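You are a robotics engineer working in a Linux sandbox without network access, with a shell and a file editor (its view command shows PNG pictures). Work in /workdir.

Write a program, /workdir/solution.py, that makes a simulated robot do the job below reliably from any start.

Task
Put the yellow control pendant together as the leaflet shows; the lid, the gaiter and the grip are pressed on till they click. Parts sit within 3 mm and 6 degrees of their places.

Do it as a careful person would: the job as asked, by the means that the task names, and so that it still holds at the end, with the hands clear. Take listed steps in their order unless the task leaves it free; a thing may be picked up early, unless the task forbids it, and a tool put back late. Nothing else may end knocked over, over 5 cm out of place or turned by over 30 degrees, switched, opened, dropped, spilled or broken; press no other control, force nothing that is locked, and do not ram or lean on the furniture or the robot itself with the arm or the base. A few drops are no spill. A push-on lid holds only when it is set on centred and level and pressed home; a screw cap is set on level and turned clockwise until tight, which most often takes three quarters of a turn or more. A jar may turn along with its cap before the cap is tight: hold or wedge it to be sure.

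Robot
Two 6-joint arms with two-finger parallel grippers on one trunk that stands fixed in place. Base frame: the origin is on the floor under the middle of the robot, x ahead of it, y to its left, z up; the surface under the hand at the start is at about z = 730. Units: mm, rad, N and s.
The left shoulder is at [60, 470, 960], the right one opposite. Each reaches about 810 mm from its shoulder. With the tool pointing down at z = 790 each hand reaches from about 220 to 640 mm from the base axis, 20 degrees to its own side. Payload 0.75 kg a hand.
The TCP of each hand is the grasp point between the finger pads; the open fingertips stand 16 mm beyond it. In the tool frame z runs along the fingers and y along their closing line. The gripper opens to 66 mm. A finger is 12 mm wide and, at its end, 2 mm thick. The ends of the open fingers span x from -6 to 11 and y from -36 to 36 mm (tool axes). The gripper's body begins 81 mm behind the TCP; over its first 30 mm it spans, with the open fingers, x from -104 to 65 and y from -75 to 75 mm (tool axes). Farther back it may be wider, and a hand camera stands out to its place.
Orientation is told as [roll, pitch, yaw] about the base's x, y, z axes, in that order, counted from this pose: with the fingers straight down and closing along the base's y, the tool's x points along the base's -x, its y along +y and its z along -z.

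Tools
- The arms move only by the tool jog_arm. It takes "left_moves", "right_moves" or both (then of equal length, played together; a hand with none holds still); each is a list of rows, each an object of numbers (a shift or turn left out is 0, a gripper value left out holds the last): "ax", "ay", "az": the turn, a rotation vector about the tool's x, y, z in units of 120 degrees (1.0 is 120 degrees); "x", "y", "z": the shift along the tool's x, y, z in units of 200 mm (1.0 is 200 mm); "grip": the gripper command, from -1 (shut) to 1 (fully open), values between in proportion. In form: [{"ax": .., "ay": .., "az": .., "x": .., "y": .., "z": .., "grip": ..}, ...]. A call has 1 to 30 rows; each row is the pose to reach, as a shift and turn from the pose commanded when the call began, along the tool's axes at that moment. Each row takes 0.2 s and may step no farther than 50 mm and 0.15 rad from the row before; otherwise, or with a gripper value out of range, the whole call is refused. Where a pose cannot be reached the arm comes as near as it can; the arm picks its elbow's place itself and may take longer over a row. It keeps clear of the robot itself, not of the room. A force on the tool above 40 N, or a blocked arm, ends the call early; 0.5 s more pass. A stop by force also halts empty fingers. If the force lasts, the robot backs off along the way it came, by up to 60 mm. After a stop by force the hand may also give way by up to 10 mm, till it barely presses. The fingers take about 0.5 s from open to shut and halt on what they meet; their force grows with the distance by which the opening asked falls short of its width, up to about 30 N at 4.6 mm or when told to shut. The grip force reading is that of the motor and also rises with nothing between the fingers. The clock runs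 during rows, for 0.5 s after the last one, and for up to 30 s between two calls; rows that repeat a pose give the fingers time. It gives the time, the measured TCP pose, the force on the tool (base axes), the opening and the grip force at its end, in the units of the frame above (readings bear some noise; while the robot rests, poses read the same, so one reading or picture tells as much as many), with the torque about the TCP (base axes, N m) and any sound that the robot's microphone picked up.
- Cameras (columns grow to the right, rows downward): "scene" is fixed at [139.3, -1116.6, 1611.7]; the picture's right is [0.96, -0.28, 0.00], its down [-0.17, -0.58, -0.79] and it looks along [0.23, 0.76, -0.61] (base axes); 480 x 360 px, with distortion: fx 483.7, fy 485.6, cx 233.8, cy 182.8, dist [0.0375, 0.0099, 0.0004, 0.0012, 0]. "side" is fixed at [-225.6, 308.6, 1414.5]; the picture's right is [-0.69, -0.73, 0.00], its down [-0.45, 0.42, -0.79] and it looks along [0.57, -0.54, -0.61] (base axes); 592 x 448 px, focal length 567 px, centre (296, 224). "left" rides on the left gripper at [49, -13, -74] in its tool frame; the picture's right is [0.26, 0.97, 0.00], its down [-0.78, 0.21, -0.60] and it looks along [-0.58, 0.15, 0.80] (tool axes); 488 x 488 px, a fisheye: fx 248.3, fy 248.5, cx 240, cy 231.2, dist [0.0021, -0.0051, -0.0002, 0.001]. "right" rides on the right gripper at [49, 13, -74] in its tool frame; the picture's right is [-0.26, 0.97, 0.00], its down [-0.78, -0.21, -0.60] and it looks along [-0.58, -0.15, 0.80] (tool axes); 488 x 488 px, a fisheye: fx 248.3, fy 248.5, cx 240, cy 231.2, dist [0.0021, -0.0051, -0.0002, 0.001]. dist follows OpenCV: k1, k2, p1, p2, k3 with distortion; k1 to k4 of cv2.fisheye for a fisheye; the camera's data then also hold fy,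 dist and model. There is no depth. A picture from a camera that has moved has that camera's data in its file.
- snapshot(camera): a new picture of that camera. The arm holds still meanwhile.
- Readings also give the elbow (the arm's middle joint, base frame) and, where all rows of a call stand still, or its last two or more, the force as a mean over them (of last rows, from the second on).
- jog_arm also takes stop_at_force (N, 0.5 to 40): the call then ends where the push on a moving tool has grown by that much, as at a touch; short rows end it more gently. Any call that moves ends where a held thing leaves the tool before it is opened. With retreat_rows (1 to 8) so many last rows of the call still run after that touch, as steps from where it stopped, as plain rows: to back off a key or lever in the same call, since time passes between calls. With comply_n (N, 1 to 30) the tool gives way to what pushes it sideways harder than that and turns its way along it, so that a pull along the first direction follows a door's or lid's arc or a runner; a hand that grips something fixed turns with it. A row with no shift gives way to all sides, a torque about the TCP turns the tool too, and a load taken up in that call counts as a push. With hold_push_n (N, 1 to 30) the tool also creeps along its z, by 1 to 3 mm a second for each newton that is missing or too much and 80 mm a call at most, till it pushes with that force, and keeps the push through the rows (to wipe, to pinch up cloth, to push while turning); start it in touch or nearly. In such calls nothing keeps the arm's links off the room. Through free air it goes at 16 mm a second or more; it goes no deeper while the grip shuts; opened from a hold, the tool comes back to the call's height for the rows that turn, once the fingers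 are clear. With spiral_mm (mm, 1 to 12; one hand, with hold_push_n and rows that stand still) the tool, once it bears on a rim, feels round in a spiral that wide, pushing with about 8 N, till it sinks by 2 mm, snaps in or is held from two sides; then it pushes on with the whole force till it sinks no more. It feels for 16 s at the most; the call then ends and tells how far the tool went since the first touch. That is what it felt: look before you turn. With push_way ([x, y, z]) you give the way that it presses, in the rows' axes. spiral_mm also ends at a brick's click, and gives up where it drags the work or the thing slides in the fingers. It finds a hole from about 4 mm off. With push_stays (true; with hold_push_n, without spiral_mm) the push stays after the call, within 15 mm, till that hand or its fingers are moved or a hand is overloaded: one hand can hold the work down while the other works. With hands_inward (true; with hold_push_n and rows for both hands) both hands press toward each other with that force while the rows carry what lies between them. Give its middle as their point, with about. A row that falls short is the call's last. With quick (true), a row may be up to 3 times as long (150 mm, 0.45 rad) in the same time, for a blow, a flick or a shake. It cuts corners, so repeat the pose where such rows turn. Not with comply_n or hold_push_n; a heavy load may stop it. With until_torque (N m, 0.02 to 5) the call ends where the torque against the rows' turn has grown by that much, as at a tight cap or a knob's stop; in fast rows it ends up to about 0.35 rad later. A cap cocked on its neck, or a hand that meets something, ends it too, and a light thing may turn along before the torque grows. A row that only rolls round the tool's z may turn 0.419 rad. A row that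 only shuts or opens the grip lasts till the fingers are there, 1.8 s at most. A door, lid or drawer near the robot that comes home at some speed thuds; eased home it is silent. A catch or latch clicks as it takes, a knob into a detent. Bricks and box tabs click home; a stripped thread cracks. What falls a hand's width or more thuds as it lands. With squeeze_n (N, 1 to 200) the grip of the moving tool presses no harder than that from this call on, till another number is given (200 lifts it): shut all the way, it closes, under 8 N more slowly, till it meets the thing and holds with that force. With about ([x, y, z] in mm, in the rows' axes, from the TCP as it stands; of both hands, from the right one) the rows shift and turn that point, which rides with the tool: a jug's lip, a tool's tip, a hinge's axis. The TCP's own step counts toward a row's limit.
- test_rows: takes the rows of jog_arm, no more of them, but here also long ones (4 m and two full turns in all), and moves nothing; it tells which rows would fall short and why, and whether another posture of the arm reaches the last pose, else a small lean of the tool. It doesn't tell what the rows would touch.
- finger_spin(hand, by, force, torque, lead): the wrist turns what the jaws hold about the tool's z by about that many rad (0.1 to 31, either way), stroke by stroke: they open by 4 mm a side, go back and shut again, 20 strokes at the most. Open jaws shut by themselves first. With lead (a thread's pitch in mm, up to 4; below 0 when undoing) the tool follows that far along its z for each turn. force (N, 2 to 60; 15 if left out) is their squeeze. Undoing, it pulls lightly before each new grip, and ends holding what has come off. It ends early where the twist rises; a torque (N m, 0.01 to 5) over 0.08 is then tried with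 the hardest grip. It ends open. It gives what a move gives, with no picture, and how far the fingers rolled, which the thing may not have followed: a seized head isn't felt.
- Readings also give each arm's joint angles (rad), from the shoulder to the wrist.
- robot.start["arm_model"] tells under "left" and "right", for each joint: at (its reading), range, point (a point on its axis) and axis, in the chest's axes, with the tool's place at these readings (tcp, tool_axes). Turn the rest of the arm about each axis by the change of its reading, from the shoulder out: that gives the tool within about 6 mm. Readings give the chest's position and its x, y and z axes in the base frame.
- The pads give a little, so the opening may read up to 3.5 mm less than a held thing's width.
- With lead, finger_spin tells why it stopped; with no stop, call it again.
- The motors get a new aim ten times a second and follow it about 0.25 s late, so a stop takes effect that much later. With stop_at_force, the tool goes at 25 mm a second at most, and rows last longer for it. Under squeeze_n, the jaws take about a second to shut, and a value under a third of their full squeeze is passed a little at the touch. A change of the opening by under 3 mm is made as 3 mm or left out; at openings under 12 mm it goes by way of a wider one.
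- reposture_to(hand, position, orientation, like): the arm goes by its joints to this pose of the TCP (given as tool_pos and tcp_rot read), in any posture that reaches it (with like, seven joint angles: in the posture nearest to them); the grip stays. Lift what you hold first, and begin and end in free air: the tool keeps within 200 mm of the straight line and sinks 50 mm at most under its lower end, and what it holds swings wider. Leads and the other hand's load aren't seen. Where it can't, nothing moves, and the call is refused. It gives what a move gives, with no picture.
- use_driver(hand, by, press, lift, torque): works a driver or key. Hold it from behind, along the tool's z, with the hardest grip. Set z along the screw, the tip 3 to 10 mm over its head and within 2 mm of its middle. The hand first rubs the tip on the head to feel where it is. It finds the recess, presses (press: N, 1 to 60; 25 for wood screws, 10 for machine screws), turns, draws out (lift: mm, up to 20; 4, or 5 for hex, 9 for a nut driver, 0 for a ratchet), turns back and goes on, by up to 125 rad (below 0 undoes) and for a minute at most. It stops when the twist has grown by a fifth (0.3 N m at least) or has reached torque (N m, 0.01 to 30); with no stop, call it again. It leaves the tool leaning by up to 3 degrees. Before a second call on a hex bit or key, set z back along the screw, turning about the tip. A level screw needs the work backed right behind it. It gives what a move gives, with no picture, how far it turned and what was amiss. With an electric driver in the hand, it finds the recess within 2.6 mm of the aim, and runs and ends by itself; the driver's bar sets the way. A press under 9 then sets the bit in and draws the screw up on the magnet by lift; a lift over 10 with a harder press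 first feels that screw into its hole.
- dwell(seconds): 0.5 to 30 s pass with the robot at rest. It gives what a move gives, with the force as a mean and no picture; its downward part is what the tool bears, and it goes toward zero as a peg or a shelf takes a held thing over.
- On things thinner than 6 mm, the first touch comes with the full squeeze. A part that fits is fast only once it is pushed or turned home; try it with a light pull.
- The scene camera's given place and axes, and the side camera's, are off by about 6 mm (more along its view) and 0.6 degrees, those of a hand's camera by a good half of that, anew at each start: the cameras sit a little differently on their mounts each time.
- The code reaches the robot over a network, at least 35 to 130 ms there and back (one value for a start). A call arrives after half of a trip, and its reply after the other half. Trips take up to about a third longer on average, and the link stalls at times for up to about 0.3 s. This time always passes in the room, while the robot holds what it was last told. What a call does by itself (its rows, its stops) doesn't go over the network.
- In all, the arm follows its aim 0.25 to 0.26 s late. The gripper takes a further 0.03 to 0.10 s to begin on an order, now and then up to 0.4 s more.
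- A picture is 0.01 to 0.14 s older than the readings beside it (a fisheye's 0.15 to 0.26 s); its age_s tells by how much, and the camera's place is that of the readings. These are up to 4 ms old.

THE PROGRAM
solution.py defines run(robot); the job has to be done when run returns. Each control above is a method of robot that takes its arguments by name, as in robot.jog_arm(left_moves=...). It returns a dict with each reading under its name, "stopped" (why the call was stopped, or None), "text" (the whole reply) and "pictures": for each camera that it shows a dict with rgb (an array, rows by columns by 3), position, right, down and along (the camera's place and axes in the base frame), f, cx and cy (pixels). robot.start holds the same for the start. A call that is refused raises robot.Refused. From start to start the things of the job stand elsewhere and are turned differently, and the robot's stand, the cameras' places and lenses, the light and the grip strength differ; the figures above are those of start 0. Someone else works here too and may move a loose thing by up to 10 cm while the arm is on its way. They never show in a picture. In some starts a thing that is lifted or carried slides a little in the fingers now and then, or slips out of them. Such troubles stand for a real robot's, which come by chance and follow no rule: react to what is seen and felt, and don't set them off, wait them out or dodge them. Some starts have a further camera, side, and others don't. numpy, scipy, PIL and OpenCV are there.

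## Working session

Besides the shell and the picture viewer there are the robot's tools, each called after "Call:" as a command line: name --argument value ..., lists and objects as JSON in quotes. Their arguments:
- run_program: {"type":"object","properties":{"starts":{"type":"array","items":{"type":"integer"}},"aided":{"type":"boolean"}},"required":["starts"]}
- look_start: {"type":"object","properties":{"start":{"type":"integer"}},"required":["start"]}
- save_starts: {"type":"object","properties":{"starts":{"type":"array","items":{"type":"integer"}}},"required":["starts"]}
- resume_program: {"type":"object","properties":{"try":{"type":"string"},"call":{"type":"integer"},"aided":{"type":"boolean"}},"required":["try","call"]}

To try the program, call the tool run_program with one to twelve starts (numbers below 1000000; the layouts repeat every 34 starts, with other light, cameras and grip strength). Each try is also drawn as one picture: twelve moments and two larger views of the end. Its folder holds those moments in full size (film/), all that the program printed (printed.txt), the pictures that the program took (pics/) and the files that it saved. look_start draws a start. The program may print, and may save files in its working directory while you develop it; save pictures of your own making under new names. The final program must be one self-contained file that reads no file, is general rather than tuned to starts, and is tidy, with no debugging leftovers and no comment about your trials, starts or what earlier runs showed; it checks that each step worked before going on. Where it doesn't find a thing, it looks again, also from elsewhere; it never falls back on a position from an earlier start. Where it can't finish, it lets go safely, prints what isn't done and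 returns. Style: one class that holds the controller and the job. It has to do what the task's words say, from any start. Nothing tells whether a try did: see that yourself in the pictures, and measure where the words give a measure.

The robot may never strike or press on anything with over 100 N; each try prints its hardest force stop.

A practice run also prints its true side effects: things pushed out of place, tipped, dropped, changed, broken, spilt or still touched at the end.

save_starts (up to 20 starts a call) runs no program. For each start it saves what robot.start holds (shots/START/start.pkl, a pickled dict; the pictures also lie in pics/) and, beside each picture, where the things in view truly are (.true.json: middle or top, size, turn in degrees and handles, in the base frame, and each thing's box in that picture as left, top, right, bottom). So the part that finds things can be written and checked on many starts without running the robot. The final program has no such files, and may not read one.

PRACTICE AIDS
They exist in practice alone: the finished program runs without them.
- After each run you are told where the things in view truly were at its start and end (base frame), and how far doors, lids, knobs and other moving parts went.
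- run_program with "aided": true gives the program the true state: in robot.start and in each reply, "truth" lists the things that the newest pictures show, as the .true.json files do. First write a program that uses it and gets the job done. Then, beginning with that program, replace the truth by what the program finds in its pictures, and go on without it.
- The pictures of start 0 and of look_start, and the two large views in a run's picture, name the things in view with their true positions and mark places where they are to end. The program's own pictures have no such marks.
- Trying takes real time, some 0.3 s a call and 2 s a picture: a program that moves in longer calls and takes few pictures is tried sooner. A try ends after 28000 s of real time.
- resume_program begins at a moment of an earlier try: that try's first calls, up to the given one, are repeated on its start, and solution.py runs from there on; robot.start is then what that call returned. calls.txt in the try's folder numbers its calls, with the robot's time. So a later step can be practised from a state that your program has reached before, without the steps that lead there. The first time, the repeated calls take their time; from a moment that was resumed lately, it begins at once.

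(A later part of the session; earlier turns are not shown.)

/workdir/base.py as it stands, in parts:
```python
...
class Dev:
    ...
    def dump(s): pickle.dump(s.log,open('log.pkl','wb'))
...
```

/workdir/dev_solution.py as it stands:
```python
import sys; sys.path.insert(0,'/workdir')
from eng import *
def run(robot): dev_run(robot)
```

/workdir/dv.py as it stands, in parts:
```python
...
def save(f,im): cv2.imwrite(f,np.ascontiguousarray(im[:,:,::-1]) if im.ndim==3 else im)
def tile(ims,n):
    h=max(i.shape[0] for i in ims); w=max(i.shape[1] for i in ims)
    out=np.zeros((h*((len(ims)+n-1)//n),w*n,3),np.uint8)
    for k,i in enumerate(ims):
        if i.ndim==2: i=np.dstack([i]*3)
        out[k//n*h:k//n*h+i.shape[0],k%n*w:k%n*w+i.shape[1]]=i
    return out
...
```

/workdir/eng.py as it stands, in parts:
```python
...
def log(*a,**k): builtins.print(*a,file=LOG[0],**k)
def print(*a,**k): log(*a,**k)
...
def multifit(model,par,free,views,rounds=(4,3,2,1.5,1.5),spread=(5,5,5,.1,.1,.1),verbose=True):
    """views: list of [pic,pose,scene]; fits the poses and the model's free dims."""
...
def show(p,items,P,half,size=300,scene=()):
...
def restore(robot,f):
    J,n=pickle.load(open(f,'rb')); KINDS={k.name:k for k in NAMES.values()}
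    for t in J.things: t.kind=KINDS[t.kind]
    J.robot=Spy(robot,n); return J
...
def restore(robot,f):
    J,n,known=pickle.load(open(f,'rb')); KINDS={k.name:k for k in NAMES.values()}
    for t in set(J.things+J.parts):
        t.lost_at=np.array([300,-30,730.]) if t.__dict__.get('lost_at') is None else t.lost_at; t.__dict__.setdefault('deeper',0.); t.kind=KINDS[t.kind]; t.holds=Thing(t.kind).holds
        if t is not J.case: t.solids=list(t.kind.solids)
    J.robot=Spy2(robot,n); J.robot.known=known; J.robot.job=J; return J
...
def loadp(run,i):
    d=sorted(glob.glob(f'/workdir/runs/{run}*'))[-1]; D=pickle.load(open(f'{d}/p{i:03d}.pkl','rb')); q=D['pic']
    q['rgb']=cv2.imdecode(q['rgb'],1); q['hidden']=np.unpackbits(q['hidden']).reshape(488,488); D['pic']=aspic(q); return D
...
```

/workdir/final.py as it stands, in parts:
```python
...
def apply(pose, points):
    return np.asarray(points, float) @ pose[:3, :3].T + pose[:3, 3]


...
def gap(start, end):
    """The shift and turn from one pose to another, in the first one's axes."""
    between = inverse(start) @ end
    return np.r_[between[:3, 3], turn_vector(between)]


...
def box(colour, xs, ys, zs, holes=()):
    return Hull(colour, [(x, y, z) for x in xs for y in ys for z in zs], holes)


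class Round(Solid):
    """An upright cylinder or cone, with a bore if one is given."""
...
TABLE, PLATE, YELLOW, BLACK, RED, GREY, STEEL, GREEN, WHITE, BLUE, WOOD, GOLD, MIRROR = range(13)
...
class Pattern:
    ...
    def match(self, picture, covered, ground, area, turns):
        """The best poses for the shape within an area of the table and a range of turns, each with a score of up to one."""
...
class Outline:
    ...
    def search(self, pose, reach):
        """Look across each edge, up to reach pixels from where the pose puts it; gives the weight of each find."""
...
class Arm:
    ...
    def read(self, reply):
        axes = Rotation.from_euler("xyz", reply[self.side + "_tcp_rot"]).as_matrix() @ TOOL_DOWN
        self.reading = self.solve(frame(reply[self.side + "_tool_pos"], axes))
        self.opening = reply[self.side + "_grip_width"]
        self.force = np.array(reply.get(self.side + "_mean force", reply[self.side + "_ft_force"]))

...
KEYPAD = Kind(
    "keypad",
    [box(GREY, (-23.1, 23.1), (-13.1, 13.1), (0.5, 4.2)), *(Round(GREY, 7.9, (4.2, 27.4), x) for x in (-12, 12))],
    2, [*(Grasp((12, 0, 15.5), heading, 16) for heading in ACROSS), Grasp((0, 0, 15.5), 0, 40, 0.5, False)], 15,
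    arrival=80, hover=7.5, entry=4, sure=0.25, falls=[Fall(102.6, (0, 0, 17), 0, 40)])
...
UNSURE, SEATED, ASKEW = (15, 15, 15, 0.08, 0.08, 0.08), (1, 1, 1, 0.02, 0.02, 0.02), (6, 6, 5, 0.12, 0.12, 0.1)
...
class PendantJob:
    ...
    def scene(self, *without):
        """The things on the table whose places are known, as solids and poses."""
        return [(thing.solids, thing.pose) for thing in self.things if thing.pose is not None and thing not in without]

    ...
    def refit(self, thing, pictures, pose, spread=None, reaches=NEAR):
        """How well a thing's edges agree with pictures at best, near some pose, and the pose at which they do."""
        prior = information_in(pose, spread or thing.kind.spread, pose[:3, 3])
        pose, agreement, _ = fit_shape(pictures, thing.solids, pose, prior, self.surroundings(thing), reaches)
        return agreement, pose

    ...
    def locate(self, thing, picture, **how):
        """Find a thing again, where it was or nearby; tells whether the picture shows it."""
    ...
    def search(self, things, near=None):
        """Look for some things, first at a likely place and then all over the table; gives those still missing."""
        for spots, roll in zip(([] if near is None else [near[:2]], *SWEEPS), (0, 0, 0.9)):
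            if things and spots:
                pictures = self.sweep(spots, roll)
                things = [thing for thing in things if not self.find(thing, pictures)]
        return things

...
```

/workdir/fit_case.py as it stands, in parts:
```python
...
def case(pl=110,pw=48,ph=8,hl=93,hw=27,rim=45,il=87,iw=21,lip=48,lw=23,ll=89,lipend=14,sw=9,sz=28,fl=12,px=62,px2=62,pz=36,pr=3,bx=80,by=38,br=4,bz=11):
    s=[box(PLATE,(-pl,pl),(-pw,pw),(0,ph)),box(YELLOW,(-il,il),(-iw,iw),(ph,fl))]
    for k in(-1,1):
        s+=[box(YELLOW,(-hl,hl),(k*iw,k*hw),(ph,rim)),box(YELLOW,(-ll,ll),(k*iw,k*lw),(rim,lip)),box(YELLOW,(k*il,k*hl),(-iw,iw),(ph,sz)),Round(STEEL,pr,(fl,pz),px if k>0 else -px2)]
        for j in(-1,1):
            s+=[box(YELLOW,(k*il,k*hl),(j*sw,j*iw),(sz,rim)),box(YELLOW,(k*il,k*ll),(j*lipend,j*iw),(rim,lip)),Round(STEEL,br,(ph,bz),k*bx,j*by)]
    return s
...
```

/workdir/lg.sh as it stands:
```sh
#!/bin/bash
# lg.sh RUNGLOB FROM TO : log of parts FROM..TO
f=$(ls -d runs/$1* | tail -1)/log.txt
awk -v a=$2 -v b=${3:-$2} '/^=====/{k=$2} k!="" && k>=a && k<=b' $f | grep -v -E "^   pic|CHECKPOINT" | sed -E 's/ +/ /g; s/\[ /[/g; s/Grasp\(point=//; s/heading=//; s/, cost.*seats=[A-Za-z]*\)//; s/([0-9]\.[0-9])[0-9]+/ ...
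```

Call:
run_program --starts '[205,207,208,209,210,211]'

```text
start 205: the program ran to its end; ended at 1884 s after 974 calls; force stops 0; side effects: none; picture: runs/042_start205/film.png
truly, at the start (base frame, mm): pendant case middle [422.0, -137.0, 754.0], turned -88.0 degrees; slot grommet middle [538.0, -35.0, 739.0], turned -10.0 degrees; damper ring middle [467.0, -326.0, 736.0], turned 80.0 degrees; slot grommet middle [344.0, -366.0, 739.0], turned -177.0 degrees; damper ring middle [546.0, -383.0, 736.0], turned -89.0 degrees; joystick board middle [383.0, 105.0, 778.0], turned 113.0 degrees; rubber keypad middle [472.0, -463.0, 744.0], turned 76.0 degrees; lid gasket middle [509.0, 106.0, 744.0], turned -82.0 degrees; clamp collar middle [322.0, -99.0, 734.0], turned 81.0 degrees; pendant lid middle [230.0, 62.0, 738.0], turned -91.0 degrees; stick gaiter middle [526.0, -201.0, 747.0], turned -99.0 degrees; stick grip middle [247.0, -153.0, 743.0], turned 177.0 degrees; wooden board rest middle [471.0, 101.0, 736.0], turned -82.0 degrees; pendant leaflet middle [668.0, -138.0, 863.0], turned -90.0 degrees
truly, at the end (base frame, mm): pendant case middle [422.0, -137.0, 754.0], turned -88.0 degrees; slot grommet middle [426.0, -227.0, 765.0], turned 92.0 degrees; damper ring middle [425.0, -199.0, 752.0], turned 151.0 degrees; slot grommet middle [420.0, -47.0, 765.0], turned -88.0 degrees; damper ring middle [420.0, -75.0, 752.0], turned 45.0 degrees; joystick board middle [422.0, -137.0, 795.0], turned -88.0 degrees; rubber keypad middle [421.0, -112.0, 774.0], turned 92.0 degrees; lid gasket middle [423.0, -137.0, 776.0], turned 92.0 degrees; clamp collar middle [424.0, -172.0, 791.0], turned -15.0 degrees; pendant lid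 middle [422.0, -137.0, 779.0], turned -88.0 degrees; stick gaiter middle [423.0, -172.0, 800.0], turned -20.0 degrees; stick grip middle [423.0, -172.0, 832.0], turned 166.0 degrees; wooden board rest middle [471.0, 101.0, 736.0], turned -82.0 degrees; pendant leaflet middle [668.0, -138.0, 863.0], turned -90.0 degrees
truly, parts that move: stapler arm turns from 0 (shut) to 9 (open) degrees: -0 at the start, -0 to -0 on the way, -0 at the end
The pendant is put together.

start 207: the program ran to its end; ended at 978 s after 576 calls; force stops 0; side effects: none; picture: runs/042_start207/film.png
truly, at the start (base frame, mm): pendant case middle [397.0, -134.0, 754.0], turned 79.0 degrees; slot grommet middle [232.0, -75.0, 739.0], turned 63.0 degrees; damper ring middle [543.0, -108.0, 736.0], turned -109.0 degrees; slot grommet middle [370.0, -303.0, 739.0], turned 173.0 degrees; damper ring middle [249.0, -380.0, 736.0], turned -106.0 degrees; joystick board middle [408.0, 211.0, 780.0], turned 90.0 degrees; rubber keypad middle [499.0, -441.0, 744.0], turned 5.0 degrees; lid gasket middle [477.0, 164.0, 744.0], turned -88.0 degrees; clamp collar middle [273.0, -214.0, 734.0], turned -78.0 degrees; pendant lid middle [263.0, 131.0, 738.0], turned -69.0 degrees; stick gaiter middle [507.0, -233.0, 747.0], turned 98.0 degrees; stick grip middle [456.0, -361.0, 743.0], turned 155.0 degrees; wooden board rest middle [439.0, 163.0, 736.0], turned -88.0 degrees; pendant leaflet middle [708.0, -40.0, 863.0], turned -103.0 degrees
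truly, at the end (base frame, mm): pendant case middle [397.0, -133.0, 754.0], turned 79.0 degrees; slot grommet middle [380.0, -222.0, 765.0], turned -100.0 degrees; damper ring middle [409.0, -72.0, 752.0], turned -136.0 degrees; slot grommet middle [414.0, -45.0, 765.0], turned -101.0 degrees; damper ring middle [386.0, -195.0, 752.0], turned 61.0 degrees; joystick board middle [397.0, -133.0, 795.0], turned 79.0 degrees; rubber keypad middle [393.0, -157.0, 774.0], turned 79.0 degrees; lid gasket middle [397.0, -134.0, 776.0], turned -101.0 degrees; clamp collar middle [403.0, -99.0, 791.0], turned -146.0 degrees; pendant lid middle [397.0, -133.0, 779.0], turned 79.0 degrees; stick gaiter middle [404.0, -99.0, 800.0], turned -114.0 degrees; stick grip middle [404.0, -99.0, 832.0], turned -122.0 degrees; wooden board rest middle [439.0, 163.0, 736.0], turned -88.0 degrees
The pendant is put together.

start 208: the program ran to its end; ended at 1097 s after 631 calls; force stops 1, the hardest at 43 N; side effects: none; picture: runs/042_start208/film.png
truly, at the start (base frame, mm): pendant case middle [449.0, -123.0, 754.0], turned 113.0 degrees; slot grommet middle [247.0, -260.0, 739.0], turned 48.0 degrees; damper ring middle [306.0, -55.0, 736.0], turned 170.0 degrees; slot grommet middle [409.0, -381.0, 739.0], turned 22.0 degrees; damper ring middle [508.0, -398.0, 736.0], turned -25.0 degrees; joystick board middle [476.0, 271.0, 773.0], turned -96.0 degrees; rubber keypad middle [397.0, -326.0, 744.0], turned -170.0 degrees; lid gasket middle [508.0, 151.0, 744.0], turned -115.0 degrees; clamp collar middle [333.0, -407.0, 734.0], turned -61.0 degrees; pendant lid middle [267.0, 94.0, 738.0], turned -94.0 degrees; stick gaiter middle [530.0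, -313.0, 747.0], turned 83.0 degrees; stick grip middle [310.0, -98.0, 743.0], turned 42.0 degrees; wooden board rest middle [473.0, 167.0, 736.0], turned -115.0 degrees; pendant leaflet middle [689.0, -213.0, 863.0], turned -86.0 degrees
truly, at the end (base frame, mm): pendant case middle [449.0, -123.0, 754.0], turned 113.0 degrees; slot grommet middle [413.0, -40.0, 765.0], turned -67.0 degrees; damper ring middle [424.0, -66.0, 752.0], turned -67.0 degrees; slot grommet middle [484.0, -206.0, 765.0], turned 113.0 degrees; damper ring middle [473.0, -181.0, 752.0], turned 75.0 degrees; joystick board middle [449.0, -123.0, 795.0], turned 113.0 degrees; rubber keypad middle [459.0, -146.0, 774.0], turned -67.0 degrees; lid gasket middle [449.0, -123.0, 776.0], turned -67.0 degrees; clamp collar middle [435.0, -91.0, 791.0], turned 125.0 degrees; pendant lid middle [449.0, -123.0, 779.0], turned 113.0 degrees; stick gaiter middle [435.0, -91.0, 800.0], turned -84.0 degrees; stick grip middle [435.0, -91.0, 832.0], turned 155.0 degrees; wooden board rest middle [474.0, 167.0, 736.0], turned -115.0 degrees; pendant leaflet middle [689.0, -213.0, 863.0], turned -86.0 degrees
The pendant is put together.

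start 209: the program ran to its end; ended at 1031 s after 600 calls; force stops 0; side effects: none; picture: runs/042_start209/film.png
truly, at the start (base frame, mm): pendant case middle [425.0, -109.0, 754.0], turned -84.0 degrees; slot grommet middle [248.0, -89.0, 739.0], turned -80.0 degrees; damper ring middle [530.0, -33.0, 736.0], turned 19.0 degrees; slot grommet middle [535.0, -402.0, 739.0], turned 159.0 degrees; damper ring middle [458.0, -337.0, 736.0], turned 106.0 degrees; joystick board middle [418.0, 246.0, 775.0], turned -110.0 degrees; rubber keypad middle [484.0, -285.0, 744.0], turned 82.0 degrees; lid gasket middle [491.0, 156.0, 744.0], turned -95.0 degrees; clamp collar middle [287.0, -282.0, 734.0], turned -159.0 degrees; pendant lid middle [272.0, 114.0, 738.0], turned -101.0 degrees; stick gaiter middle [281.0, -378.0, 747.0], turned 31.0 degrees; stick grip middle [360.0, -328.0, 743.0], turned -24.0 degrees; wooden board rest middle [453.0, 159.0, 736.0], turned -95.0 degrees; pendant leaflet middle [674.0, -130.0, 863.0], turned -87.0 degrees
truly, at the end (base frame, mm): pendant case middle [425.0, -109.0, 754.0], turned -84.0 degrees; slot grommet middle [415.0, -19.0, 765.0], turned 96.0 degrees; slot grommet middle [434.0, -198.0, 765.0], turned 96.0 degrees; damper ring middle [418.0, -47.0, 752.0], turned 13.0 degrees; joystick board middle [425.0, -109.0, 795.0], turned -84.0 degrees; rubber keypad middle [422.0, -85.0, 774.0], turned -84.0 degrees; lid gasket middle [424.0, -109.0, 776.0], turned 96.0 degrees; clamp collar middle [428.0, -143.0, 791.0], turned -152.0 degrees; pendant lid middle [425.0, -109.0, 779.0], turned -84.0 degrees; stick gaiter middle [429.0, -144.0, 800.0], turned 117.0 degrees; stick grip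 middle [429.0, -144.0, 832.0], turned -100.0 degrees; wooden board rest middle [451.0, 160.0, 736.0], turned -95.0 degrees; pendant leaflet middle [674.0, -130.0, 863.0], turned -87.0 degrees
The pendant is put together.

start 210: the program ran to its end; ended at 778 s after 410 calls; force stops 0; side effects: none; picture: runs/042_start210/film.png
truly, at the start (base frame, mm): pendant case middle [431.0, -195.0, 754.0], turned 85.0 degrees; slot grommet middle [250.0, -368.0, 739.0], turned 121.0 degrees; damper ring middle [400.0, -361.0, 736.0], turned -55.0 degrees; slot grommet middle [222.0, -207.0, 739.0], turned 16.0 degrees; damper ring middle [265.0, -162.0, 736.0], turned 91.0 degrees; joystick board middle [357.0, 89.0, 779.0], turned -103.0 degrees; rubber keypad middle [461.0, -394.0, 744.0], turned 45.0 degrees; lid gasket middle [438.0, 70.0, 744.0], turned -103.0 degrees; clamp collar middle [203.0, -116.0, 734.0], turned 163.0 degrees; pendant lid middle [273.0, 95.0, 738.0], turned 91.0 degrees; stick gaiter middle [324.0, -142.0, 747.0], turned 133.0 degrees; stick grip middle [237.0, -318.0, 743.0], turned -26.0 degrees; wooden board rest middle [401.0, 79.0, 736.0], turned -103.0 degrees; pendant leaflet middle [660.0, -205.0, 863.0], turned -76.0 degrees
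truly, at the end (base frame, mm): pendant case middle [431.0, -195.0, 754.0], turned 85.0 degrees; slot grommet middle [423.0, -285.0, 765.0], turned 85.0 degrees; damper ring middle [437.0, -133.0, 752.0], turned -167.0 degrees; slot grommet middle [439.0, -105.0, 765.0], turned -97.0 degrees; damper ring middle [426.0, -257.0, 752.0], turned 118.0 degrees; joystick board middle [431.0, -194.0, 795.0], turned 85.0 degrees; rubber keypad middle [429.0, -219.0, 774.0], turned 85.0 degrees; lid gasket middle [460.0, -9.0, 743.0], turned -101.0 degrees; clamp collar middle [203.0, -116.0, 734.0], turned 163.0 degrees; pendant lid middle [273.0, 95.0, 738.0], turned 91.0 degrees; stick gaiter middle [324.0, -142.0, 747.0], turned 133.0 degrees; stick grip middle [237.0, -318.0, 743.0], turned -26.0 degrees; wooden board rest middle [399.0, 78.0, 736.0], turned -103.0 degrees; pendant leaflet middle [660.0, -205.0, 863.0], turned -76.0 degrees
Stopped: the gasket slipped out of the fingers. Not fitted: gasket, lid, gaiter, collar, grip

start 211: the program ran to its end; ended at 1365 s after 761 calls; force stops 0; side effects: none; picture: runs/042_start211/film.png
truly, at the start (base frame, mm): pendant case middle [429.0, -76.0, 754.0], turned -4.0 degrees; slot grommet middle [350.0, -382.0, 739.0], turned -72.0 degrees; damper ring middle [449.0, -186.0, 736.0], turned 13.0 degrees; slot grommet middle [407.0, -417.0, 739.0], turned -112.0 degrees; damper ring middle [558.0, -213.0, 736.0], turned 148.0 degrees; joystick board middle [420.0, 123.0, 779.0], turned -97.0 degrees; rubber keypad middle [296.0, -266.0, 744.0], turned 75.0 degrees; lid gasket middle [503.0, 113.0, 744.0], turned -97.0 degrees; clamp collar middle [472.0, -402.0, 734.0], turned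 -170.0 degrees; pendant lid middle [309.0, 120.0, 738.0], turned -83.0 degrees; stick gaiter middle [510.0, -289.0, 747.0], turned 4.0 degrees; stick grip middle [501.0, -169.0, 743.0], turned -29.0 degrees; wooden board rest middle [465.0, 118.0, 736.0], turned -97.0 degrees; pendant leaflet middle [742.0, -140.0, 863.0], turned -85.0 degrees
truly, at the end (base frame, mm): pendant case middle [429.0, -76.0, 754.0], turned -4.0 degrees; slot grommet middle [340.0, -69.0, 765.0], turned 176.0 degrees; slot grommet middle [519.0, -83.0, 765.0], turned 176.0 degrees; damper ring middle [491.0, -81.0, 752.0], turned -130.0 degrees; joystick board middle [429.0, -76.0, 795.0], turned -4.0 degrees; rubber keypad middle [404.0, -74.0, 774.0], turned -4.0 degrees; lid gasket middle [429.0, -76.0, 776.0], turned -4.0 degrees; clamp collar middle [464.0, -78.0, 792.0], turned 92.0 degrees; pendant lid middle [429.0, -76.0, 779.0], turned -4.0 degrees; stick gaiter middle [464.0, -78.0, 801.0], turned 7.0 degrees; stick grip middle [463.0, -79.0, 832.0], turned -146.0 degrees; wooden board rest middle [465.0, 118.0, 736.0], turned -97.0 degrees
The pendant is put together.
```

```bash
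cd /workdir; cp dev_solution.py solution.py; tail -5 runs/042_start210/calls.txt | cut -c1-200; grep -n -i -E "left the tool|thud" runs/042_start210/calls.txt | cut -c1-200 | head
```

```text
406 768.6 s jog_arm
407 769.8 s jog_arm
408 771.9 s jog_arm
409 773.2 s jog_arm
410 778.2 s jog_arm
```

Call:
run_program --starts '[210,205,212,213,214,215]' --aided true

```text
start 210: the program ran to its end; ended at 977 s after 563 calls; force stops 0; side effects: none; picture: runs/043_start210/film.png
truly, at the start (base frame, mm): pendant case middle [431.0, -195.0, 754.0], turned 85.0 degrees; slot grommet middle [250.0, -368.0, 739.0], turned 121.0 degrees; damper ring middle [400.0, -361.0, 736.0], turned -55.0 degrees; slot grommet middle [222.0, -207.0, 739.0], turned 16.0 degrees; damper ring middle [265.0, -162.0, 736.0], turned 91.0 degrees; joystick board middle [357.0, 89.0, 779.0], turned -103.0 degrees; rubber keypad middle [461.0, -394.0, 744.0], turned 45.0 degrees; lid gasket middle [438.0, 70.0, 744.0], turned -103.0 degrees; clamp collar middle [203.0, -116.0, 734.0], turned 163.0 degrees; pendant lid middle [273.0, 95.0, 738.0], turned 91.0 degrees; stick gaiter middle [324.0, -142.0, 747.0], turned 133.0 degrees; stick grip middle [237.0, -318.0, 743.0], turned -26.0 degrees; wooden board rest middle [401.0, 79.0, 736.0], turned -103.0 degrees; pendant leaflet middle [660.0, -205.0, 863.0], turned -76.0 degrees
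truly, at the end (base frame, mm): pendant case middle [431.0, -195.0, 754.0], turned 85.0 degrees; slot grommet middle [423.0, -285.0, 765.0], turned 85.0 degrees; damper ring middle [437.0, -133.0, 752.0], turned -176.0 degrees; slot grommet middle [439.0, -105.0, 765.0], turned -96.0 degrees; damper ring middle [425.0, -257.0, 752.0], turned 116.0 degrees; joystick board middle [431.0, -195.0, 795.0], turned 85.0 degrees; rubber keypad middle [429.0, -219.0, 774.0], turned 85.0 degrees; lid gasket middle [431.0, -195.0, 776.0], turned -95.0 degrees; clamp collar middle [434.0, -159.0, 791.0], turned 129.0 degrees; pendant lid middle [431.0, -195.0, 779.0], turned 85.0 degrees; stick gaiter middle [434.0, -160.0, 800.0], turned -123.0 degrees; stick grip middle [434.0, -160.0, 832.0], turned 157.0 degrees; wooden board rest middle [399.0, 77.0, 736.0], turned -103.0 degrees; pendant leaflet middle [660.0, -205.0, 863.0], turned -76.0 degrees
The pendant is put together. cpu 90

start 205: the program ran to its end; ended at 1106 s after 649 calls; force stops 0; side effects: none; picture: runs/043_start205/film.png
truly, at the start (base frame, mm): pendant case middle [422.0, -137.0, 754.0], turned -88.0 degrees; slot grommet middle [538.0, -35.0, 739.0], turned -10.0 degrees; damper ring middle [467.0, -326.0, 736.0], turned 80.0 degrees; slot grommet middle [344.0, -366.0, 739.0], turned -177.0 degrees; damper ring middle [546.0, -383.0, 736.0], turned -89.0 degrees; joystick board middle [383.0, 105.0, 778.0], turned 113.0 degrees; rubber keypad middle [472.0, -463.0, 744.0], turned 76.0 degrees; lid gasket middle [509.0, 106.0, 744.0], turned -82.0 degrees; clamp collar middle [322.0, -99.0, 734.0], turned 81.0 degrees; pendant lid middle [230.0, 62.0, 738.0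], turned -91.0 degrees; stick gaiter middle [526.0, -201.0, 747.0], turned -99.0 degrees; stick grip middle [247.0, -153.0, 743.0], turned 177.0 degrees; wooden board rest middle [471.0, 101.0, 736.0], turned -82.0 degrees; pendant leaflet middle [668.0, -138.0, 863.0], turned -90.0 degrees
truly, at the end (base frame, mm): pendant case middle [422.0, -137.0, 754.0], turned -88.0 degrees; slot grommet middle [425.0, -228.0, 765.0], turned 92.0 degrees; damper ring middle [425.0, -199.0, 752.0], turned 155.0 degrees; slot grommet middle [420.0, -48.0, 765.0], turned -88.0 degrees; damper ring middle [420.0, -75.0, 752.0], turned 39.0 degrees; joystick board middle [422.0, -137.0, 795.0], turned -88.0 degrees; rubber keypad middle [422.0, -112.0, 774.0], turned -88.0 degrees; lid gasket middle [422.0, -138.0, 776.0], turned 92.0 degrees; clamp collar middle [423.0, -172.0, 791.0], turned 75.0 degrees; pendant lid middle [422.0, -137.0, 779.0], turned -88.0 degrees; stick gaiter middle [423.0, -172.0, 800.0], turned -29.0 degrees; stick grip middle [423.0, -172.0, 832.0], turned 150.0 degrees; wooden board rest middle [470.0, 102.0, 736.0], turned -82.0 degrees; pendant leaflet middle [668.0, -138.0, 863.0], turned -90.0 degrees
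[561.0] the keypad lies askew
[583.6] the fingers got no good hold of the keypad
The pendant is put together. cpu 105

start 212: the program ran to its end; ended at 963 s after 575 calls; force stops 0; side effects: none; picture: runs/043_start212/film.png
truly, at the start (base frame, mm): pendant case middle [482.0, -182.0, 754.0], turned -91.0 degrees; slot grommet middle [578.0, -265.0, 739.0], turned -47.0 degrees; damper ring middle [335.0, -304.0, 736.0], turned 8.0 degrees; slot grommet middle [286.0, -390.0, 739.0], turned -132.0 degrees; damper ring middle [601.0, -417.0, 736.0], turned 58.0 degrees; joystick board middle [475.0, 192.0, 775.0], turned -102.0 degrees; rubber keypad middle [379.0, -386.0, 744.0], turned -90.0 degrees; lid gasket middle [566.0, 107.0, 744.0], turned -89.0 degrees; clamp collar middle [309.0, -68.0, 734.0], turned -158.0 degrees; pendant lid middle [373.0, 94.0, 738.0], turned -95.0 degrees; stick gaiter middle [318.0, -199.0, 747.0], turned 102.0 degrees; stick grip middle [275.0, 26.0, 743.0], turned 114.0 degrees; wooden board rest middle [528.0, 107.0, 736.0], turned -89.0 degrees
truly, at the end (base frame, mm): pendant case middle [482.0, -182.0, 754.0], turned -91.0 degrees; slot grommet middle [481.0, -272.0, 765.0], turned -91.0 degrees; damper ring middle [481.0, -244.0, 752.0], turned -35.0 degrees; slot grommet middle [483.0, -92.0, 765.0], turned 89.0 degrees; damper ring middle [483.0, -119.0, 752.0], turned 74.0 degrees; joystick board middle [482.0, -182.0, 795.0], turned -91.0 degrees; rubber keypad middle [482.0, -157.0, 774.0], turned 89.0 degrees; lid gasket middle [483.0, -182.0, 776.0], turned 89.0 degrees; clamp collar middle [482.0, -216.0, 791.0], turned -173.0 degrees; pendant lid middle [482.0,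 -182.0, 779.0], turned -91.0 degrees; stick gaiter middle [482.0, -217.0, 800.0], turned -145.0 degrees; stick grip middle [482.0, -217.0, 832.0], turned 19.0 degrees; wooden board rest middle [527.0, 107.0, 736.0], turned -89.0 degrees
The pendant is put together. cpu 76

start 213: the program ran to its end; ended at 1188 s after 679 calls; force stops 0; side effects: none; picture: runs/043_start213/film.png
truly, at the start (base frame, mm): pendant case middle [420.0, -120.0, 754.0], turned -93.0 degrees; slot grommet middle [305.0, -92.0, 739.0], turned 56.0 degrees; damper ring middle [305.0, -226.0, 736.0], turned -5.0 degrees; slot grommet middle [420.0, -288.0, 739.0], turned 146.0 degrees; damper ring middle [532.0, -399.0, 736.0], turned -166.0 degrees; joystick board middle [400.0, 126.0, 779.0], turned -76.0 degrees; rubber keypad middle [412.0, -349.0, 744.0], turned -92.0 degrees; lid gasket middle [508.0, 139.0, 744.0], turned -88.0 degrees; clamp collar middle [256.0, -299.0, 734.0], turned 2.0 degrees; pendant lid middle [269.0, 81.0, 738.0], turned -102.0 degrees; stick gaiter middle [506.0, -297.0, 747.0], turned -117.0 degrees; stick grip middle [279.0, -152.0, 743.0], turned 17.0 degrees; wooden board rest middle [470.0, 138.0, 736.0], turned -88.0 degrees; pendant leaflet middle [672.0, -84.0, 863.0], turned -89.0 degrees
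truly, at the end (base frame, mm): pendant case middle [420.0, -120.0, 754.0], turned -93.0 degrees; slot grommet middle [424.0, -30.0, 765.0], turned -93.0 degrees; damper ring middle [423.0, -58.0, 752.0], turned -41.0 degrees; slot grommet middle [416.0, -210.0, 765.0], turned -92.0 degrees; damper ring middle [417.0, -182.0, 752.0], turned -86.0 degrees; joystick board middle [420.0, -120.0, 795.0], turned -93.0 degrees; rubber keypad middle [421.0, -95.0, 774.0], turned -93.0 degrees; lid gasket middle [420.0, -120.0, 776.0], turned 87.0 degrees; clamp collar middle [418.0, -154.0, 791.0], turned -136.0 degrees; pendant lid middle [420.0, -120.0, 779.0], turned -92.0 degrees; stick gaiter middle [418.0, -155.0, 800.0], turned 33.0 degrees; stick grip middle [418.0, -155.0, 832.0], turned -90.0 degrees; wooden board rest middle [467.0, 139.0, 736.0], turned -88.0 degrees; pendant leaflet middle [672.0, -84.0, 863.0], turned -89.0 degrees
[566.6] the keypad lies askew
[592.4] the fingers got no good hold of the keypad
[616.4] the fingers got no good hold of the keypad
[637.1] the keypad does not sit well in the fingers
The pendant is put together. cpu 104

start 214: the program ran to its end; ended at 1096 s after 652 calls; force stops 0; side effects: none; picture: runs/043_start214/film.png
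truly, at the start (base frame, mm): pendant case middle [496.0, -129.0, 754.0], turned -87.0 degrees; slot grommet middle [491.0, -416.0, 739.0], turned 8.0 degrees; damper ring middle [599.0, -253.0, 736.0], turned -11.0 degrees; slot grommet middle [353.0, -221.0, 739.0], turned 49.0 degrees; damper ring middle [429.0, -342.0, 736.0], turned 112.0 degrees; joystick board middle [555.0, 231.0, 776.0], turned 69.0 degrees; rubber keypad middle [568.0, -380.0, 744.0], turned 6.0 degrees; lid gasket middle [655.0, 165.0, 744.0], turned -83.0 degrees; clamp collar middle [374.0, -145.0, 734.0], turned 104.0 degrees; pendant lid middle [366.0, 126.0, 738.0], turned 65.0 degrees; stick gaiter middle [442.0, -286.0, 747.0], turned -168.0 degrees; stick grip middle [417.0, -394.0, 743.0], turned -29.0 degrees; wooden board rest middle [617.0, 160.0, 736.0], turned -83.0 degrees; pendant leaflet middle [779.0, -212.0, 863.0], turned -98.0 degrees
truly, at the end (base frame, mm): pendant case middle [496.0, -129.0, 754.0], turned -87.0 degrees; slot grommet middle [500.0, -219.0, 765.0], turned 92.0 degrees; damper ring middle [499.0, -192.0, 752.0], turned -51.0 degrees; slot grommet middle [492.0, -39.0, 765.0], turned -87.0 degrees; damper ring middle [494.0, -67.0, 752.0], turned -140.0 degrees; joystick board middle [497.0, -129.0, 795.0], turned -87.0 degrees; rubber keypad middle [496.0, -104.0, 774.0], turned -87.0 degrees; lid gasket middle [496.0, -130.0, 776.0], turned -87.0 degrees; clamp collar middle [497.0, -165.0, 791.0], turned 146.0 degrees; pendant lid middle [496.0, -129.0, 779.0], turned -87.0 degrees; stick gaiter middle [498.0, -164.0, 800.0], turned -126.0 degrees; stick grip middle [498.0, -164.0, 832.0], turned -114.0 degrees; wooden board rest middle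 [617.0, 161.0, 736.0], turned -83.0 degrees
The pendant is put together. cpu 88

start 215: the program ran to its end; ended at 1188 s after 670 calls; force stops 0; side effects: none; picture: runs/043_start215/film.png
truly, at the start (base frame, mm): pendant case middle [452.0, -188.0, 754.0], turned -91.0 degrees; slot grommet middle [360.0, -189.0, 739.0], turned 47.0 degrees; damper ring middle [612.0, -239.0, 736.0], turned -137.0 degrees; slot grommet middle [551.0, -371.0, 739.0], turned -113.0 degrees; damper ring middle [480.0, -24.0, 736.0], turned -105.0 degrees; joystick board middle [471.0, 75.0, 779.0], turned -100.0 degrees; rubber keypad middle [583.0, -89.0, 744.0], turned 22.0 degrees; lid gasket middle [553.0, 60.0, 744.0], turned -100.0 degrees; clamp collar middle [309.0, -100.0, 734.0], turned 20.0 degrees; pendant lid middle [325.0, 115.0, 738.0], turned -87.0 degrees; stick gaiter middle [335.0, -450.0, 747.0], turned -114.0 degrees; stick grip middle [328.0, -362.0, 743.0], turned -15.0 degrees; wooden board rest middle [516.0, 67.0, 736.0], turned -100.0 degrees
truly, at the end (base frame, mm): pendant case middle [452.0, -188.0, 754.0], turned -91.0 degrees; slot grommet middle [451.0, -278.0, 765.0], turned 89.0 degrees; damper ring middle [451.0, -250.0, 752.0], turned -173.0 degrees; slot grommet middle [453.0, -98.0, 765.0], turned 89.0 degrees; damper ring middle [453.0, -125.0, 752.0], turned -171.0 degrees; joystick board middle [452.0, -188.0, 795.0], turned -90.0 degrees; rubber keypad middle [452.0, -163.0, 774.0], turned -91.0 degrees; lid gasket middle [452.0, -188.0, 776.0], turned -91.0 degrees; clamp collar middle [452.0, -223.0, 791.0], turned 126.0 degrees; pendant lid middle [452.0, -188.0, 779.0], turned -91.0 degrees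; stick gaiter middle [452.0, -223.0, 800.0], turned -146.0 degrees; stick grip middle [452.0, -223.0, 832.0], turned 142.0 degrees; wooden board rest middle [512.0, 66.0, 736.0], turned -100.0 degrees
[792.5] the gasket lies askew
The pendant is put together. cpu 114
```

```bash
cd /workdir; for s in 205 213; do ./lg.sh 043_start$s 5 | grep -E "step|end|SEAT|perch|TROUBLE|wiggle|lined|load" | head -24; echo; done; ./lg.sh 043_start210 6 | grep -v -E "step|locate case" | head -32
```

```text
[517.8] load 0.6 True [0.8 -0.3 -1.1 -2.5 -37.4 3.6] 14.3
[524.5] load 0.5 True [0.3 0.1 -0.4 -2.1 -2.8 1.6] 14.3
[530.8] load 0.4 False [-0.1 -0.0 -0.0 -2.5 9.1 -0.7] 14.3
[530.8] lined up [-0.2 -0.0 6.6 ] [-0.0 -1.9 -4.9]
[532.1] step 1.1 [-0.2 -0.1 4.5] [0.1 0. 0.8] 14.3 [-1.1 1.5 5.6]
[533.1] step 1.1 [-0.1 -0.1 3.7] [-0.4 0.8 1.3] 14.3 [-1.1 1.4 5.5]
[534.1] step 1.1 [-1. -1.5 1.4] [0. -0.6 1.5] 14.3 [3.8 -3.2 -0.6]
[535.0] step 1.1 [0.4 0.6 1.3] [-0.7 -1. 2.4] 14.3 [-4.2 5.7 -11.7]
[536.0] step 1.1 [0.4 0.9 1.1] [0.1 -1.8 5.3] 14.3 [-9.3 4.0 -9.1]
[536.0] load 0.7 True [-0.9 0.3 0.8 1.7 23.3 -5.5] 14.3
[542.5] wiggle 1 [0.1 0.3 0.5] [0.1 -0.6 3.9] 14.3
[543.4] step 0.7 [0.1 0.3 0.6 ] [0. -1. 6.2] 14.3 [-26.2 1.4 6.8]
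[543.4] load 0.6 True [0.2 0.4 0.1 1.8 -11.5 -3.6] 14.3
[543.4] end [0.5 0.1 0.7]
[548.6] SEAT keypad 1 0.5 0.5 [-0.6 0.6 -0.1 1.3 -5.9 -5.2] 1.0 TRUE [0. 0.3 0.3] yaw 0 tilt 0 at [421.0, -112.0, 774.0]
[553.1] SEAT keypad 2 0.5 0.4 [-0.6 0.6 0.3 4.8 -23.9 -3.6] 1.5 TRUE [0. 0.3 0.3] yaw 0 tilt 0 at [421.0, -112.0, 774.0]
[561.0] SEAT keypad 3 0.2 0.2 [-0.4 2.4 0.9 28.1 -0.0 -5.9] 2.8 TRUE [0. 0.3 0.3] yaw 0 tilt 0 at [421.0, -112.0, 774.0]
[561.0] perch 0.4 0.4 18.9
[561.0] perch 0.3 0.2 5.9
[561.0] perch 0.3 0.2 5.8
[561.0] perch 0.5 0.5 7.9
[561.0] perch 0.4 0.4 17.5
[561.0] perch 0.3 0.3 18.7
[561.0] TROUBLE the keypad lies askew TRUE [0. 0.3 0.3] yaw 0 tilt 0 at [421.0, -112.0, 774.0]

[516.7] load 0.6 True [0.7 -0.6 -1.3 -3.9 -16.9 16.3 ] 14.3
[524.8] load 0.4 False [0.0 0. -0.2 -0.2 -12.5 5.8] 14.3
[533.8] load 0.2 False [0.2 0.1 -0.3 -1.0 -4.3 1.0] 14.3
[533.8] lined up [-0.1 0.2 7.8] [-1.0 -0.3 -2.0]
[537.1] step 1.1 [-0.9 0.1 4.9] [0.7 1.2 0.9] 14.3 [-0.5 -1.1 1.7]
[538.2] step 0 [-1.2 -0.2 4.4] [-1. -0.5 0.2] 14.3 [0.2 -3.2 1.6]
[539.2] step 0 [-1.1 -1.1 3.2] [-1.2 -1.2 0.6] 14.3 [4.3 -2.5 -0.2]
[540.2] step 1.1 [0.5 0.7 2.2] [-0.7 0. 1.5] 14.3 [-4.2 5. 0.6]
[541.2] step 1.1 [0.7 0.9 1.9] [-0.3 -1.6 3.3] 14.3 [-4.2 5. 0.6]
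[541.2] load 0.7 True [-0.5 0.3 0.1 0.3 17.9 0.6] 14.3
[547.8] wiggle 1 [-0.7 -0.3 -0.2] [-0.5 1. 4.1] 14.3
[548.8] step 0.7 [-0.4 -0.0 -0.2] [-0.9 0.1 7. ] 14.3 [-13.2 1.7 -4.4]
[548.8] load 0.3 False [0.2 -0.3 0.0 -2.0 -4.2 8.4] 14.3
[548.8] end [-0.4 -0.0 -0.2]
[554.2] SEAT keypad 1 0.4 0.3 [0.9 0.3 0.2 -3.9 1.8 -0.5] 1.1 TRUE [0.5 -0.6 0.3] yaw 1 tilt 0 at [421.0, -95.0, 774.0]
[558.7] SEAT keypad 2 0.3 0.4 [1.3 0.4 0.0 -9.2 -1.5 -2.7] 1.5 TRUE [0.5 -0.6 0.3] yaw 1 tilt 0 at [421.0, -95.0, 774.0]
[558.7] perch 0.3 0.2 9.4
[558.7] perch 0.3 0.3 26.0
[558.7] perch 0.3 0.3 37.8
[558.7] perch 0.3 0.2 13.9
[566.6] SEAT keypad 3 0.1 0.2 [0.9 2.0 0.7 0.1 0.4 -4.6] 2.4 TRUE [0.5 -0.6 0.3] yaw 1 tilt 0 at [421.0, -95.0, 774.0]
[566.6] perch 0.4 0.4 17.6
[566.6] perch 0.3 0.2 4.2
[566.6] perch 0.2 0.2 23.0

===== 6 gasket cpu 58
[576.7] PLAN gasket right 1.5 (0, 0, 0.5) 54 26.1 None
[576.7] travel right [436.7 62.9 786.9] 1 23.3
[589.8] locate gasket 0.9 0.9 [-0.1 2.7 -0.7 0.5 2.7 -5.2]
[605.2] at grasp [-0.6 0.5 -0.1] [-2.2 -2.6 0.7]
[609.5] closed 25.2 8.4 [0.1 2.8 -1.1] [-0.2 -0.4 0.6]
 MOVED wooden board rest [401.0, 79.0, 736.0] -103.0 0 -> [399.0, 77.0, 736.0] -103.0 0
[610.9] load 0.9 True [-0.1 0.3 0.2 -0.7 8.6 2.2] 25.2
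[610.9] travel right [428.7 -197.8 860.5] 2 30.0
[614.4] load 0.8 True [0.0 -0.0 -0.0 -0.3 0.3 1.7] 25.2
[622.2] load 0.8 True [0.0 -0.0 0. -0.5 0.1 0.9 ] 25.2
[633.0] lined up [0.1 -0.4 71.8] [-4.0 -7.0 -2.7 ]
 WIDTH 355 right 25.2 -> 52.6 10.8 t 635.1
[635.1] down 40 [-1.1 -0.2 39.9] [-0.3 -0.5 0.3] 52.6
[635.1] load 0.8 True [-0.6 -0.2 -0.1 -0.9 -8.7 -2.9] 52.6
 WIDTH 357 right 52.6 -> 53.3 10.5 t 638.0
[638.0] down 12 [0.0 2.7 13.7 ] [0.3 -0.9 1.3] 53.3
[638.0] load 0.9 True [0.0 0.1 0.0 1.4 1.2 0.3] 53.3
[640.2] down 6 [-0.7 2.1 5.9] [0.3 0.2 0.5] 53.3
[643.3] load 0.8 True [0.0 -0. -0.1 3.7 11.1 0.5] 53.3
[643.3] glance 0.5 [-0.1 0.2 0.3 3.4 2.5 -0.5]
[650.0] wiggle 1 [-0.5 -1.0 2.8] [-0.4 2.4 1.5] 53.3
[654.0] load 0.9 True [-0.0 0.0 0.0 2.5 5.1 4.8] 53.3
[654.0] end [-0.3 -0.8 0.6]
[659.2] SEAT gasket 1 0.9 0.9 [-0.3 -0.0 0.0 -2.6 -3.1 -0.3] 0.5 TRUE [0. -0. 0.4] yaw 0 tilt 0 at [431.0, -195.0, 776.0]
[659.2] travel right [451.2 -239.5 852.3] 1 30.0
[663.6] SEAT gasket 2 0.9 0.9 [-0.5 -0.0 -0.2 -0.8 -8.5 -0.3] 0.8 TRUE [0. 0. 0.4] yaw 0 tilt 0 at [431.0, -195.0, 776.0]
[663.6] travel right [423.9 -145.4 851.6] 3 30.0
[671.1] SEAT gasket 3 0.9 0.9 [-0.3 -0.0 -0.2 2.1 -5.9 1. ] 0.6 TRUE [0. -0. 0.4] yaw 0 tilt 0 at [431.0, -195.0, 776.0]
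```

```bash
cd /workdir; for s in 205 213; do awk '/===== 5/,/===== 6/' runs/043_start$s/log.txt | grep -E '^   pic|SEAT' | grep -B1 SEAT | grep pic | head -3 | awk '{printf "%s ",$2}'; echo; done; cat > t33.py <<'E'
from eng import *
import sys
ims=[]
class R:
    start={}; Refused=Exception
for a in sys.argv[1:]:
    run,i=a.split(':'); D=loadp(run,int(i)); p=D['pic']; d=sorted(glob.glob(f'runs/{run}*'))[-1]
    J=restore(R(),d+'/ck_5.pkl'); J.note=lambda *a:None; th=J.parts[5]; J.case.pose=[T for n,T in D['things'] if n=='case'][0]; J.locate(J.case,p)
    G=th.goal; P=apply(G,[0,0,14]); ag,T=J.refit(th,p,G,SEATED); print(a,'%.2f'%ag,gap(G,T)*[1,1,1,1e3,1e3,1e3])
    ims.append(show(p,[(KEYPAD.solids,G)],P,36,330,J.scene(th)))
dv.save('v/a.png',dv.tile(ims,3))
E
```

```text
71 72 73 
65 66 67 
```

```bash
cd /workdir; python t33.py 043_start205:{71,72,73} 043_start213:{65,66,67}
```

```text
043_start205:71 0.51 [-0.64  0.63 -0.07  1.39 -5.11 -5.16]
043_start205:72 0.24 [ 0.76  0.81 -0.14 -7.68  1.78 -3.15]
043_start205:73 0.46 [  0.47  -0.89   0.49 -11.84  11.82  -1.17]
043_start213:65 0.42 [ 1.08  0.33  0.24 -3.84  2.7  -0.65]
043_start213:66 0.39 [ 1.25  0.34 -0.12 -4.68  2.26  0.64]
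043_start213:67 0.53 [  0.2   -0.95   0.54 -17.1   -6.4    2.27]
```

View /workdir/v/a.png

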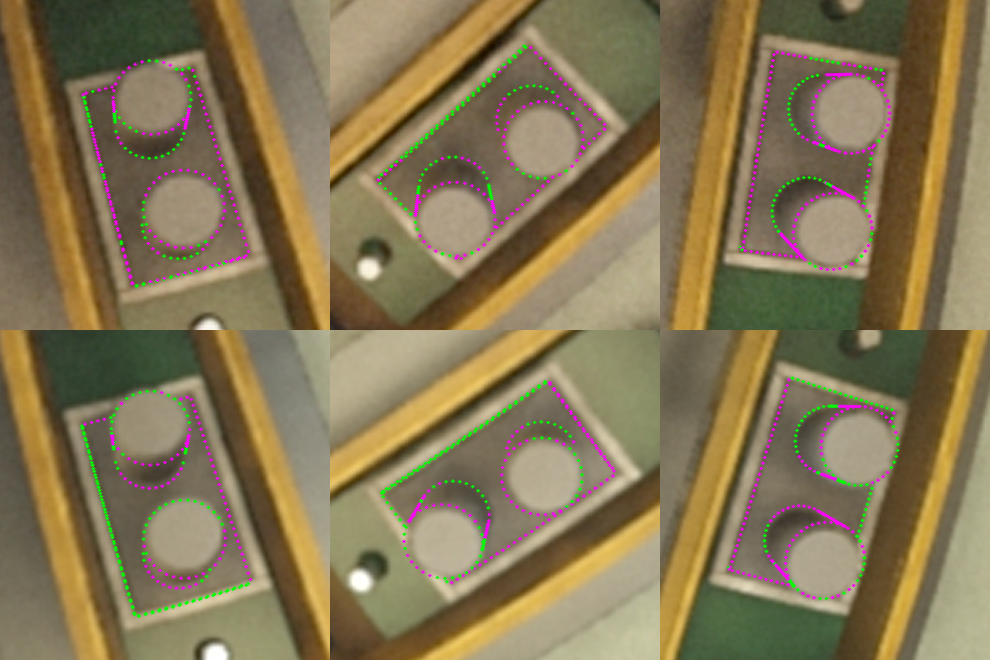

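```bash
cd /workdir; cat > t41.py <<'E'
# collect keypad views: seat views + in-hand views + table close-ups
from eng import *
import sys,re
class R:
    start={}; Refused=Exception
V=[]
for d in sorted(glob.glob('runs/03[89]_*')+glob.glob('runs/04[03]_*')):
    if not os.path.exists(d+'/ck_6.pkl'): continue
    L=open(d+'/log.txt').read().splitlines(); run=d[5:]
    J=restore(R(),f'{d}/ck_5.pkl'); th=J.parts[5]; J.note=lambda *a:None
    i0=[i for i,l in enumerate(L) if l.startswith('===== 5 ')][0]; i1=[i for i,l in enumerate(L) if l.startswith('===== 6 ')][0]
    for l in L[i0:i1]:
        m=re.match(r'   pic (\d+)',l)
        if m: pic=int(m[1])
        if 'TROUBLE' in l: break
        if 'SEAT keypad' in l:
            D=loadp(run,pic); p=D['pic']; J.case.pose=[T for n,T in D['things'] if n=='case'][0]; J.locate(J.case,p)
            V.append(('seat',run,pic,th.goal,J.case.pose,re.search(r'TRUE (\[[^]]*\])',l)[1]))
        elif '] load' in l:
            D=loadp(run,pic); V.append(('hand',run,pic,D['tool']@D['load'][1],[T for n,T in D['things'] if n=='case'][0],None))
        elif 'locate keypad' in l:
            D=loadp(run,pic); V.append(('table',run,pic,[T for n,T in D['things'] if n=='keypad'][0],J.case.pose,None))
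pickle.dump(V,open('kp_views.pkl','wb')); print({k:sum(v[0]==k for v in V) for k in('seat','hand','table')})
E
python t41.py
cat > t42.py <<'E'
from eng import *
import sys
class R:
    start={}; Refused=Exception
V=pickle.load(open('kp_views.pkl','rb')); Js={}
def load(kind,n):
    out=[]
    for k,run,pic,T,C,tr in [v for v in V if v[0]==kind][::n]:
        if run not in Js: Js[run]=restore(R(),f'runs/{run}/ck_5.pkl').case.solids
        out.append([loadp(run,pic)['pic'],T,[(Js[run],C)]])
    return out
def model(r0,r1,h,a,b,t,x): return [box(GREY,(-a,a),(-b,b),(0.5,t)),*(Round(GREY,(r0,r1),(t,h),s*x) for s in(-1,1))]
if __name__=='__main__':
  for kind,n in (('seat',2),('hand',4),('table',1)):
    print(kind); multifit(model,dict(r0=7.9,r1=7.7,h=27.4,a=23.1,b=13.1,t=4.2,x=12),['r0','r1','h','a','b','t','x'],load(kind,n),rounds=(3,2,1.5,1.5),spread=(1,1,1,.02,.02,.02) if kind!='table' else (4,4,2,.01,.01,.1))
E
python t42.py
```

```text
{'seat': 55, 'hand': 131, 'table': 22}
seatTraceback (most recent call last):
  File "/workdir/t42.py", line 15, in <module>
    print(kind); multifit(model,dict(r0=7.9,r1=7.7,h=27.4,a=23.1,b=13.1,t=4.2,x=12),['r0','r1','h','a','b','t','x'],load(kind,n),rounds=(3,2,1.5,1.5),spread=(1,1,1,.02,.02,.02) if kind!='table' else (4,4,2,.01,.01,.1))
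                 ~~~~~~~~^^^^^^^^^^^^^^^^^^^^^^^^^^^^^^^^^^^^^^^^^^^^^^^^^^^^^^^^^^^^^^^^^^^^^^^^^^^^^^^^^^^^^^^^^^^^^^^^^^^^^^^^^^^^^^^^^^^^^^^^^^^^^^^^^^^^^^^^^^^^^^^^^^^^^^^^^^^^^^^^^^^^^^^^^^^^^^^^^^^^^^^^^^^^^^^^^
  File "/workdir/eng.py", line 49, in multifit
    w=o.weight/(1+(m/max(.5,reach/4))**2)**2
      ^^^^^^^^
AttributeError: 'Outline' object has no attribute 'weight'
```

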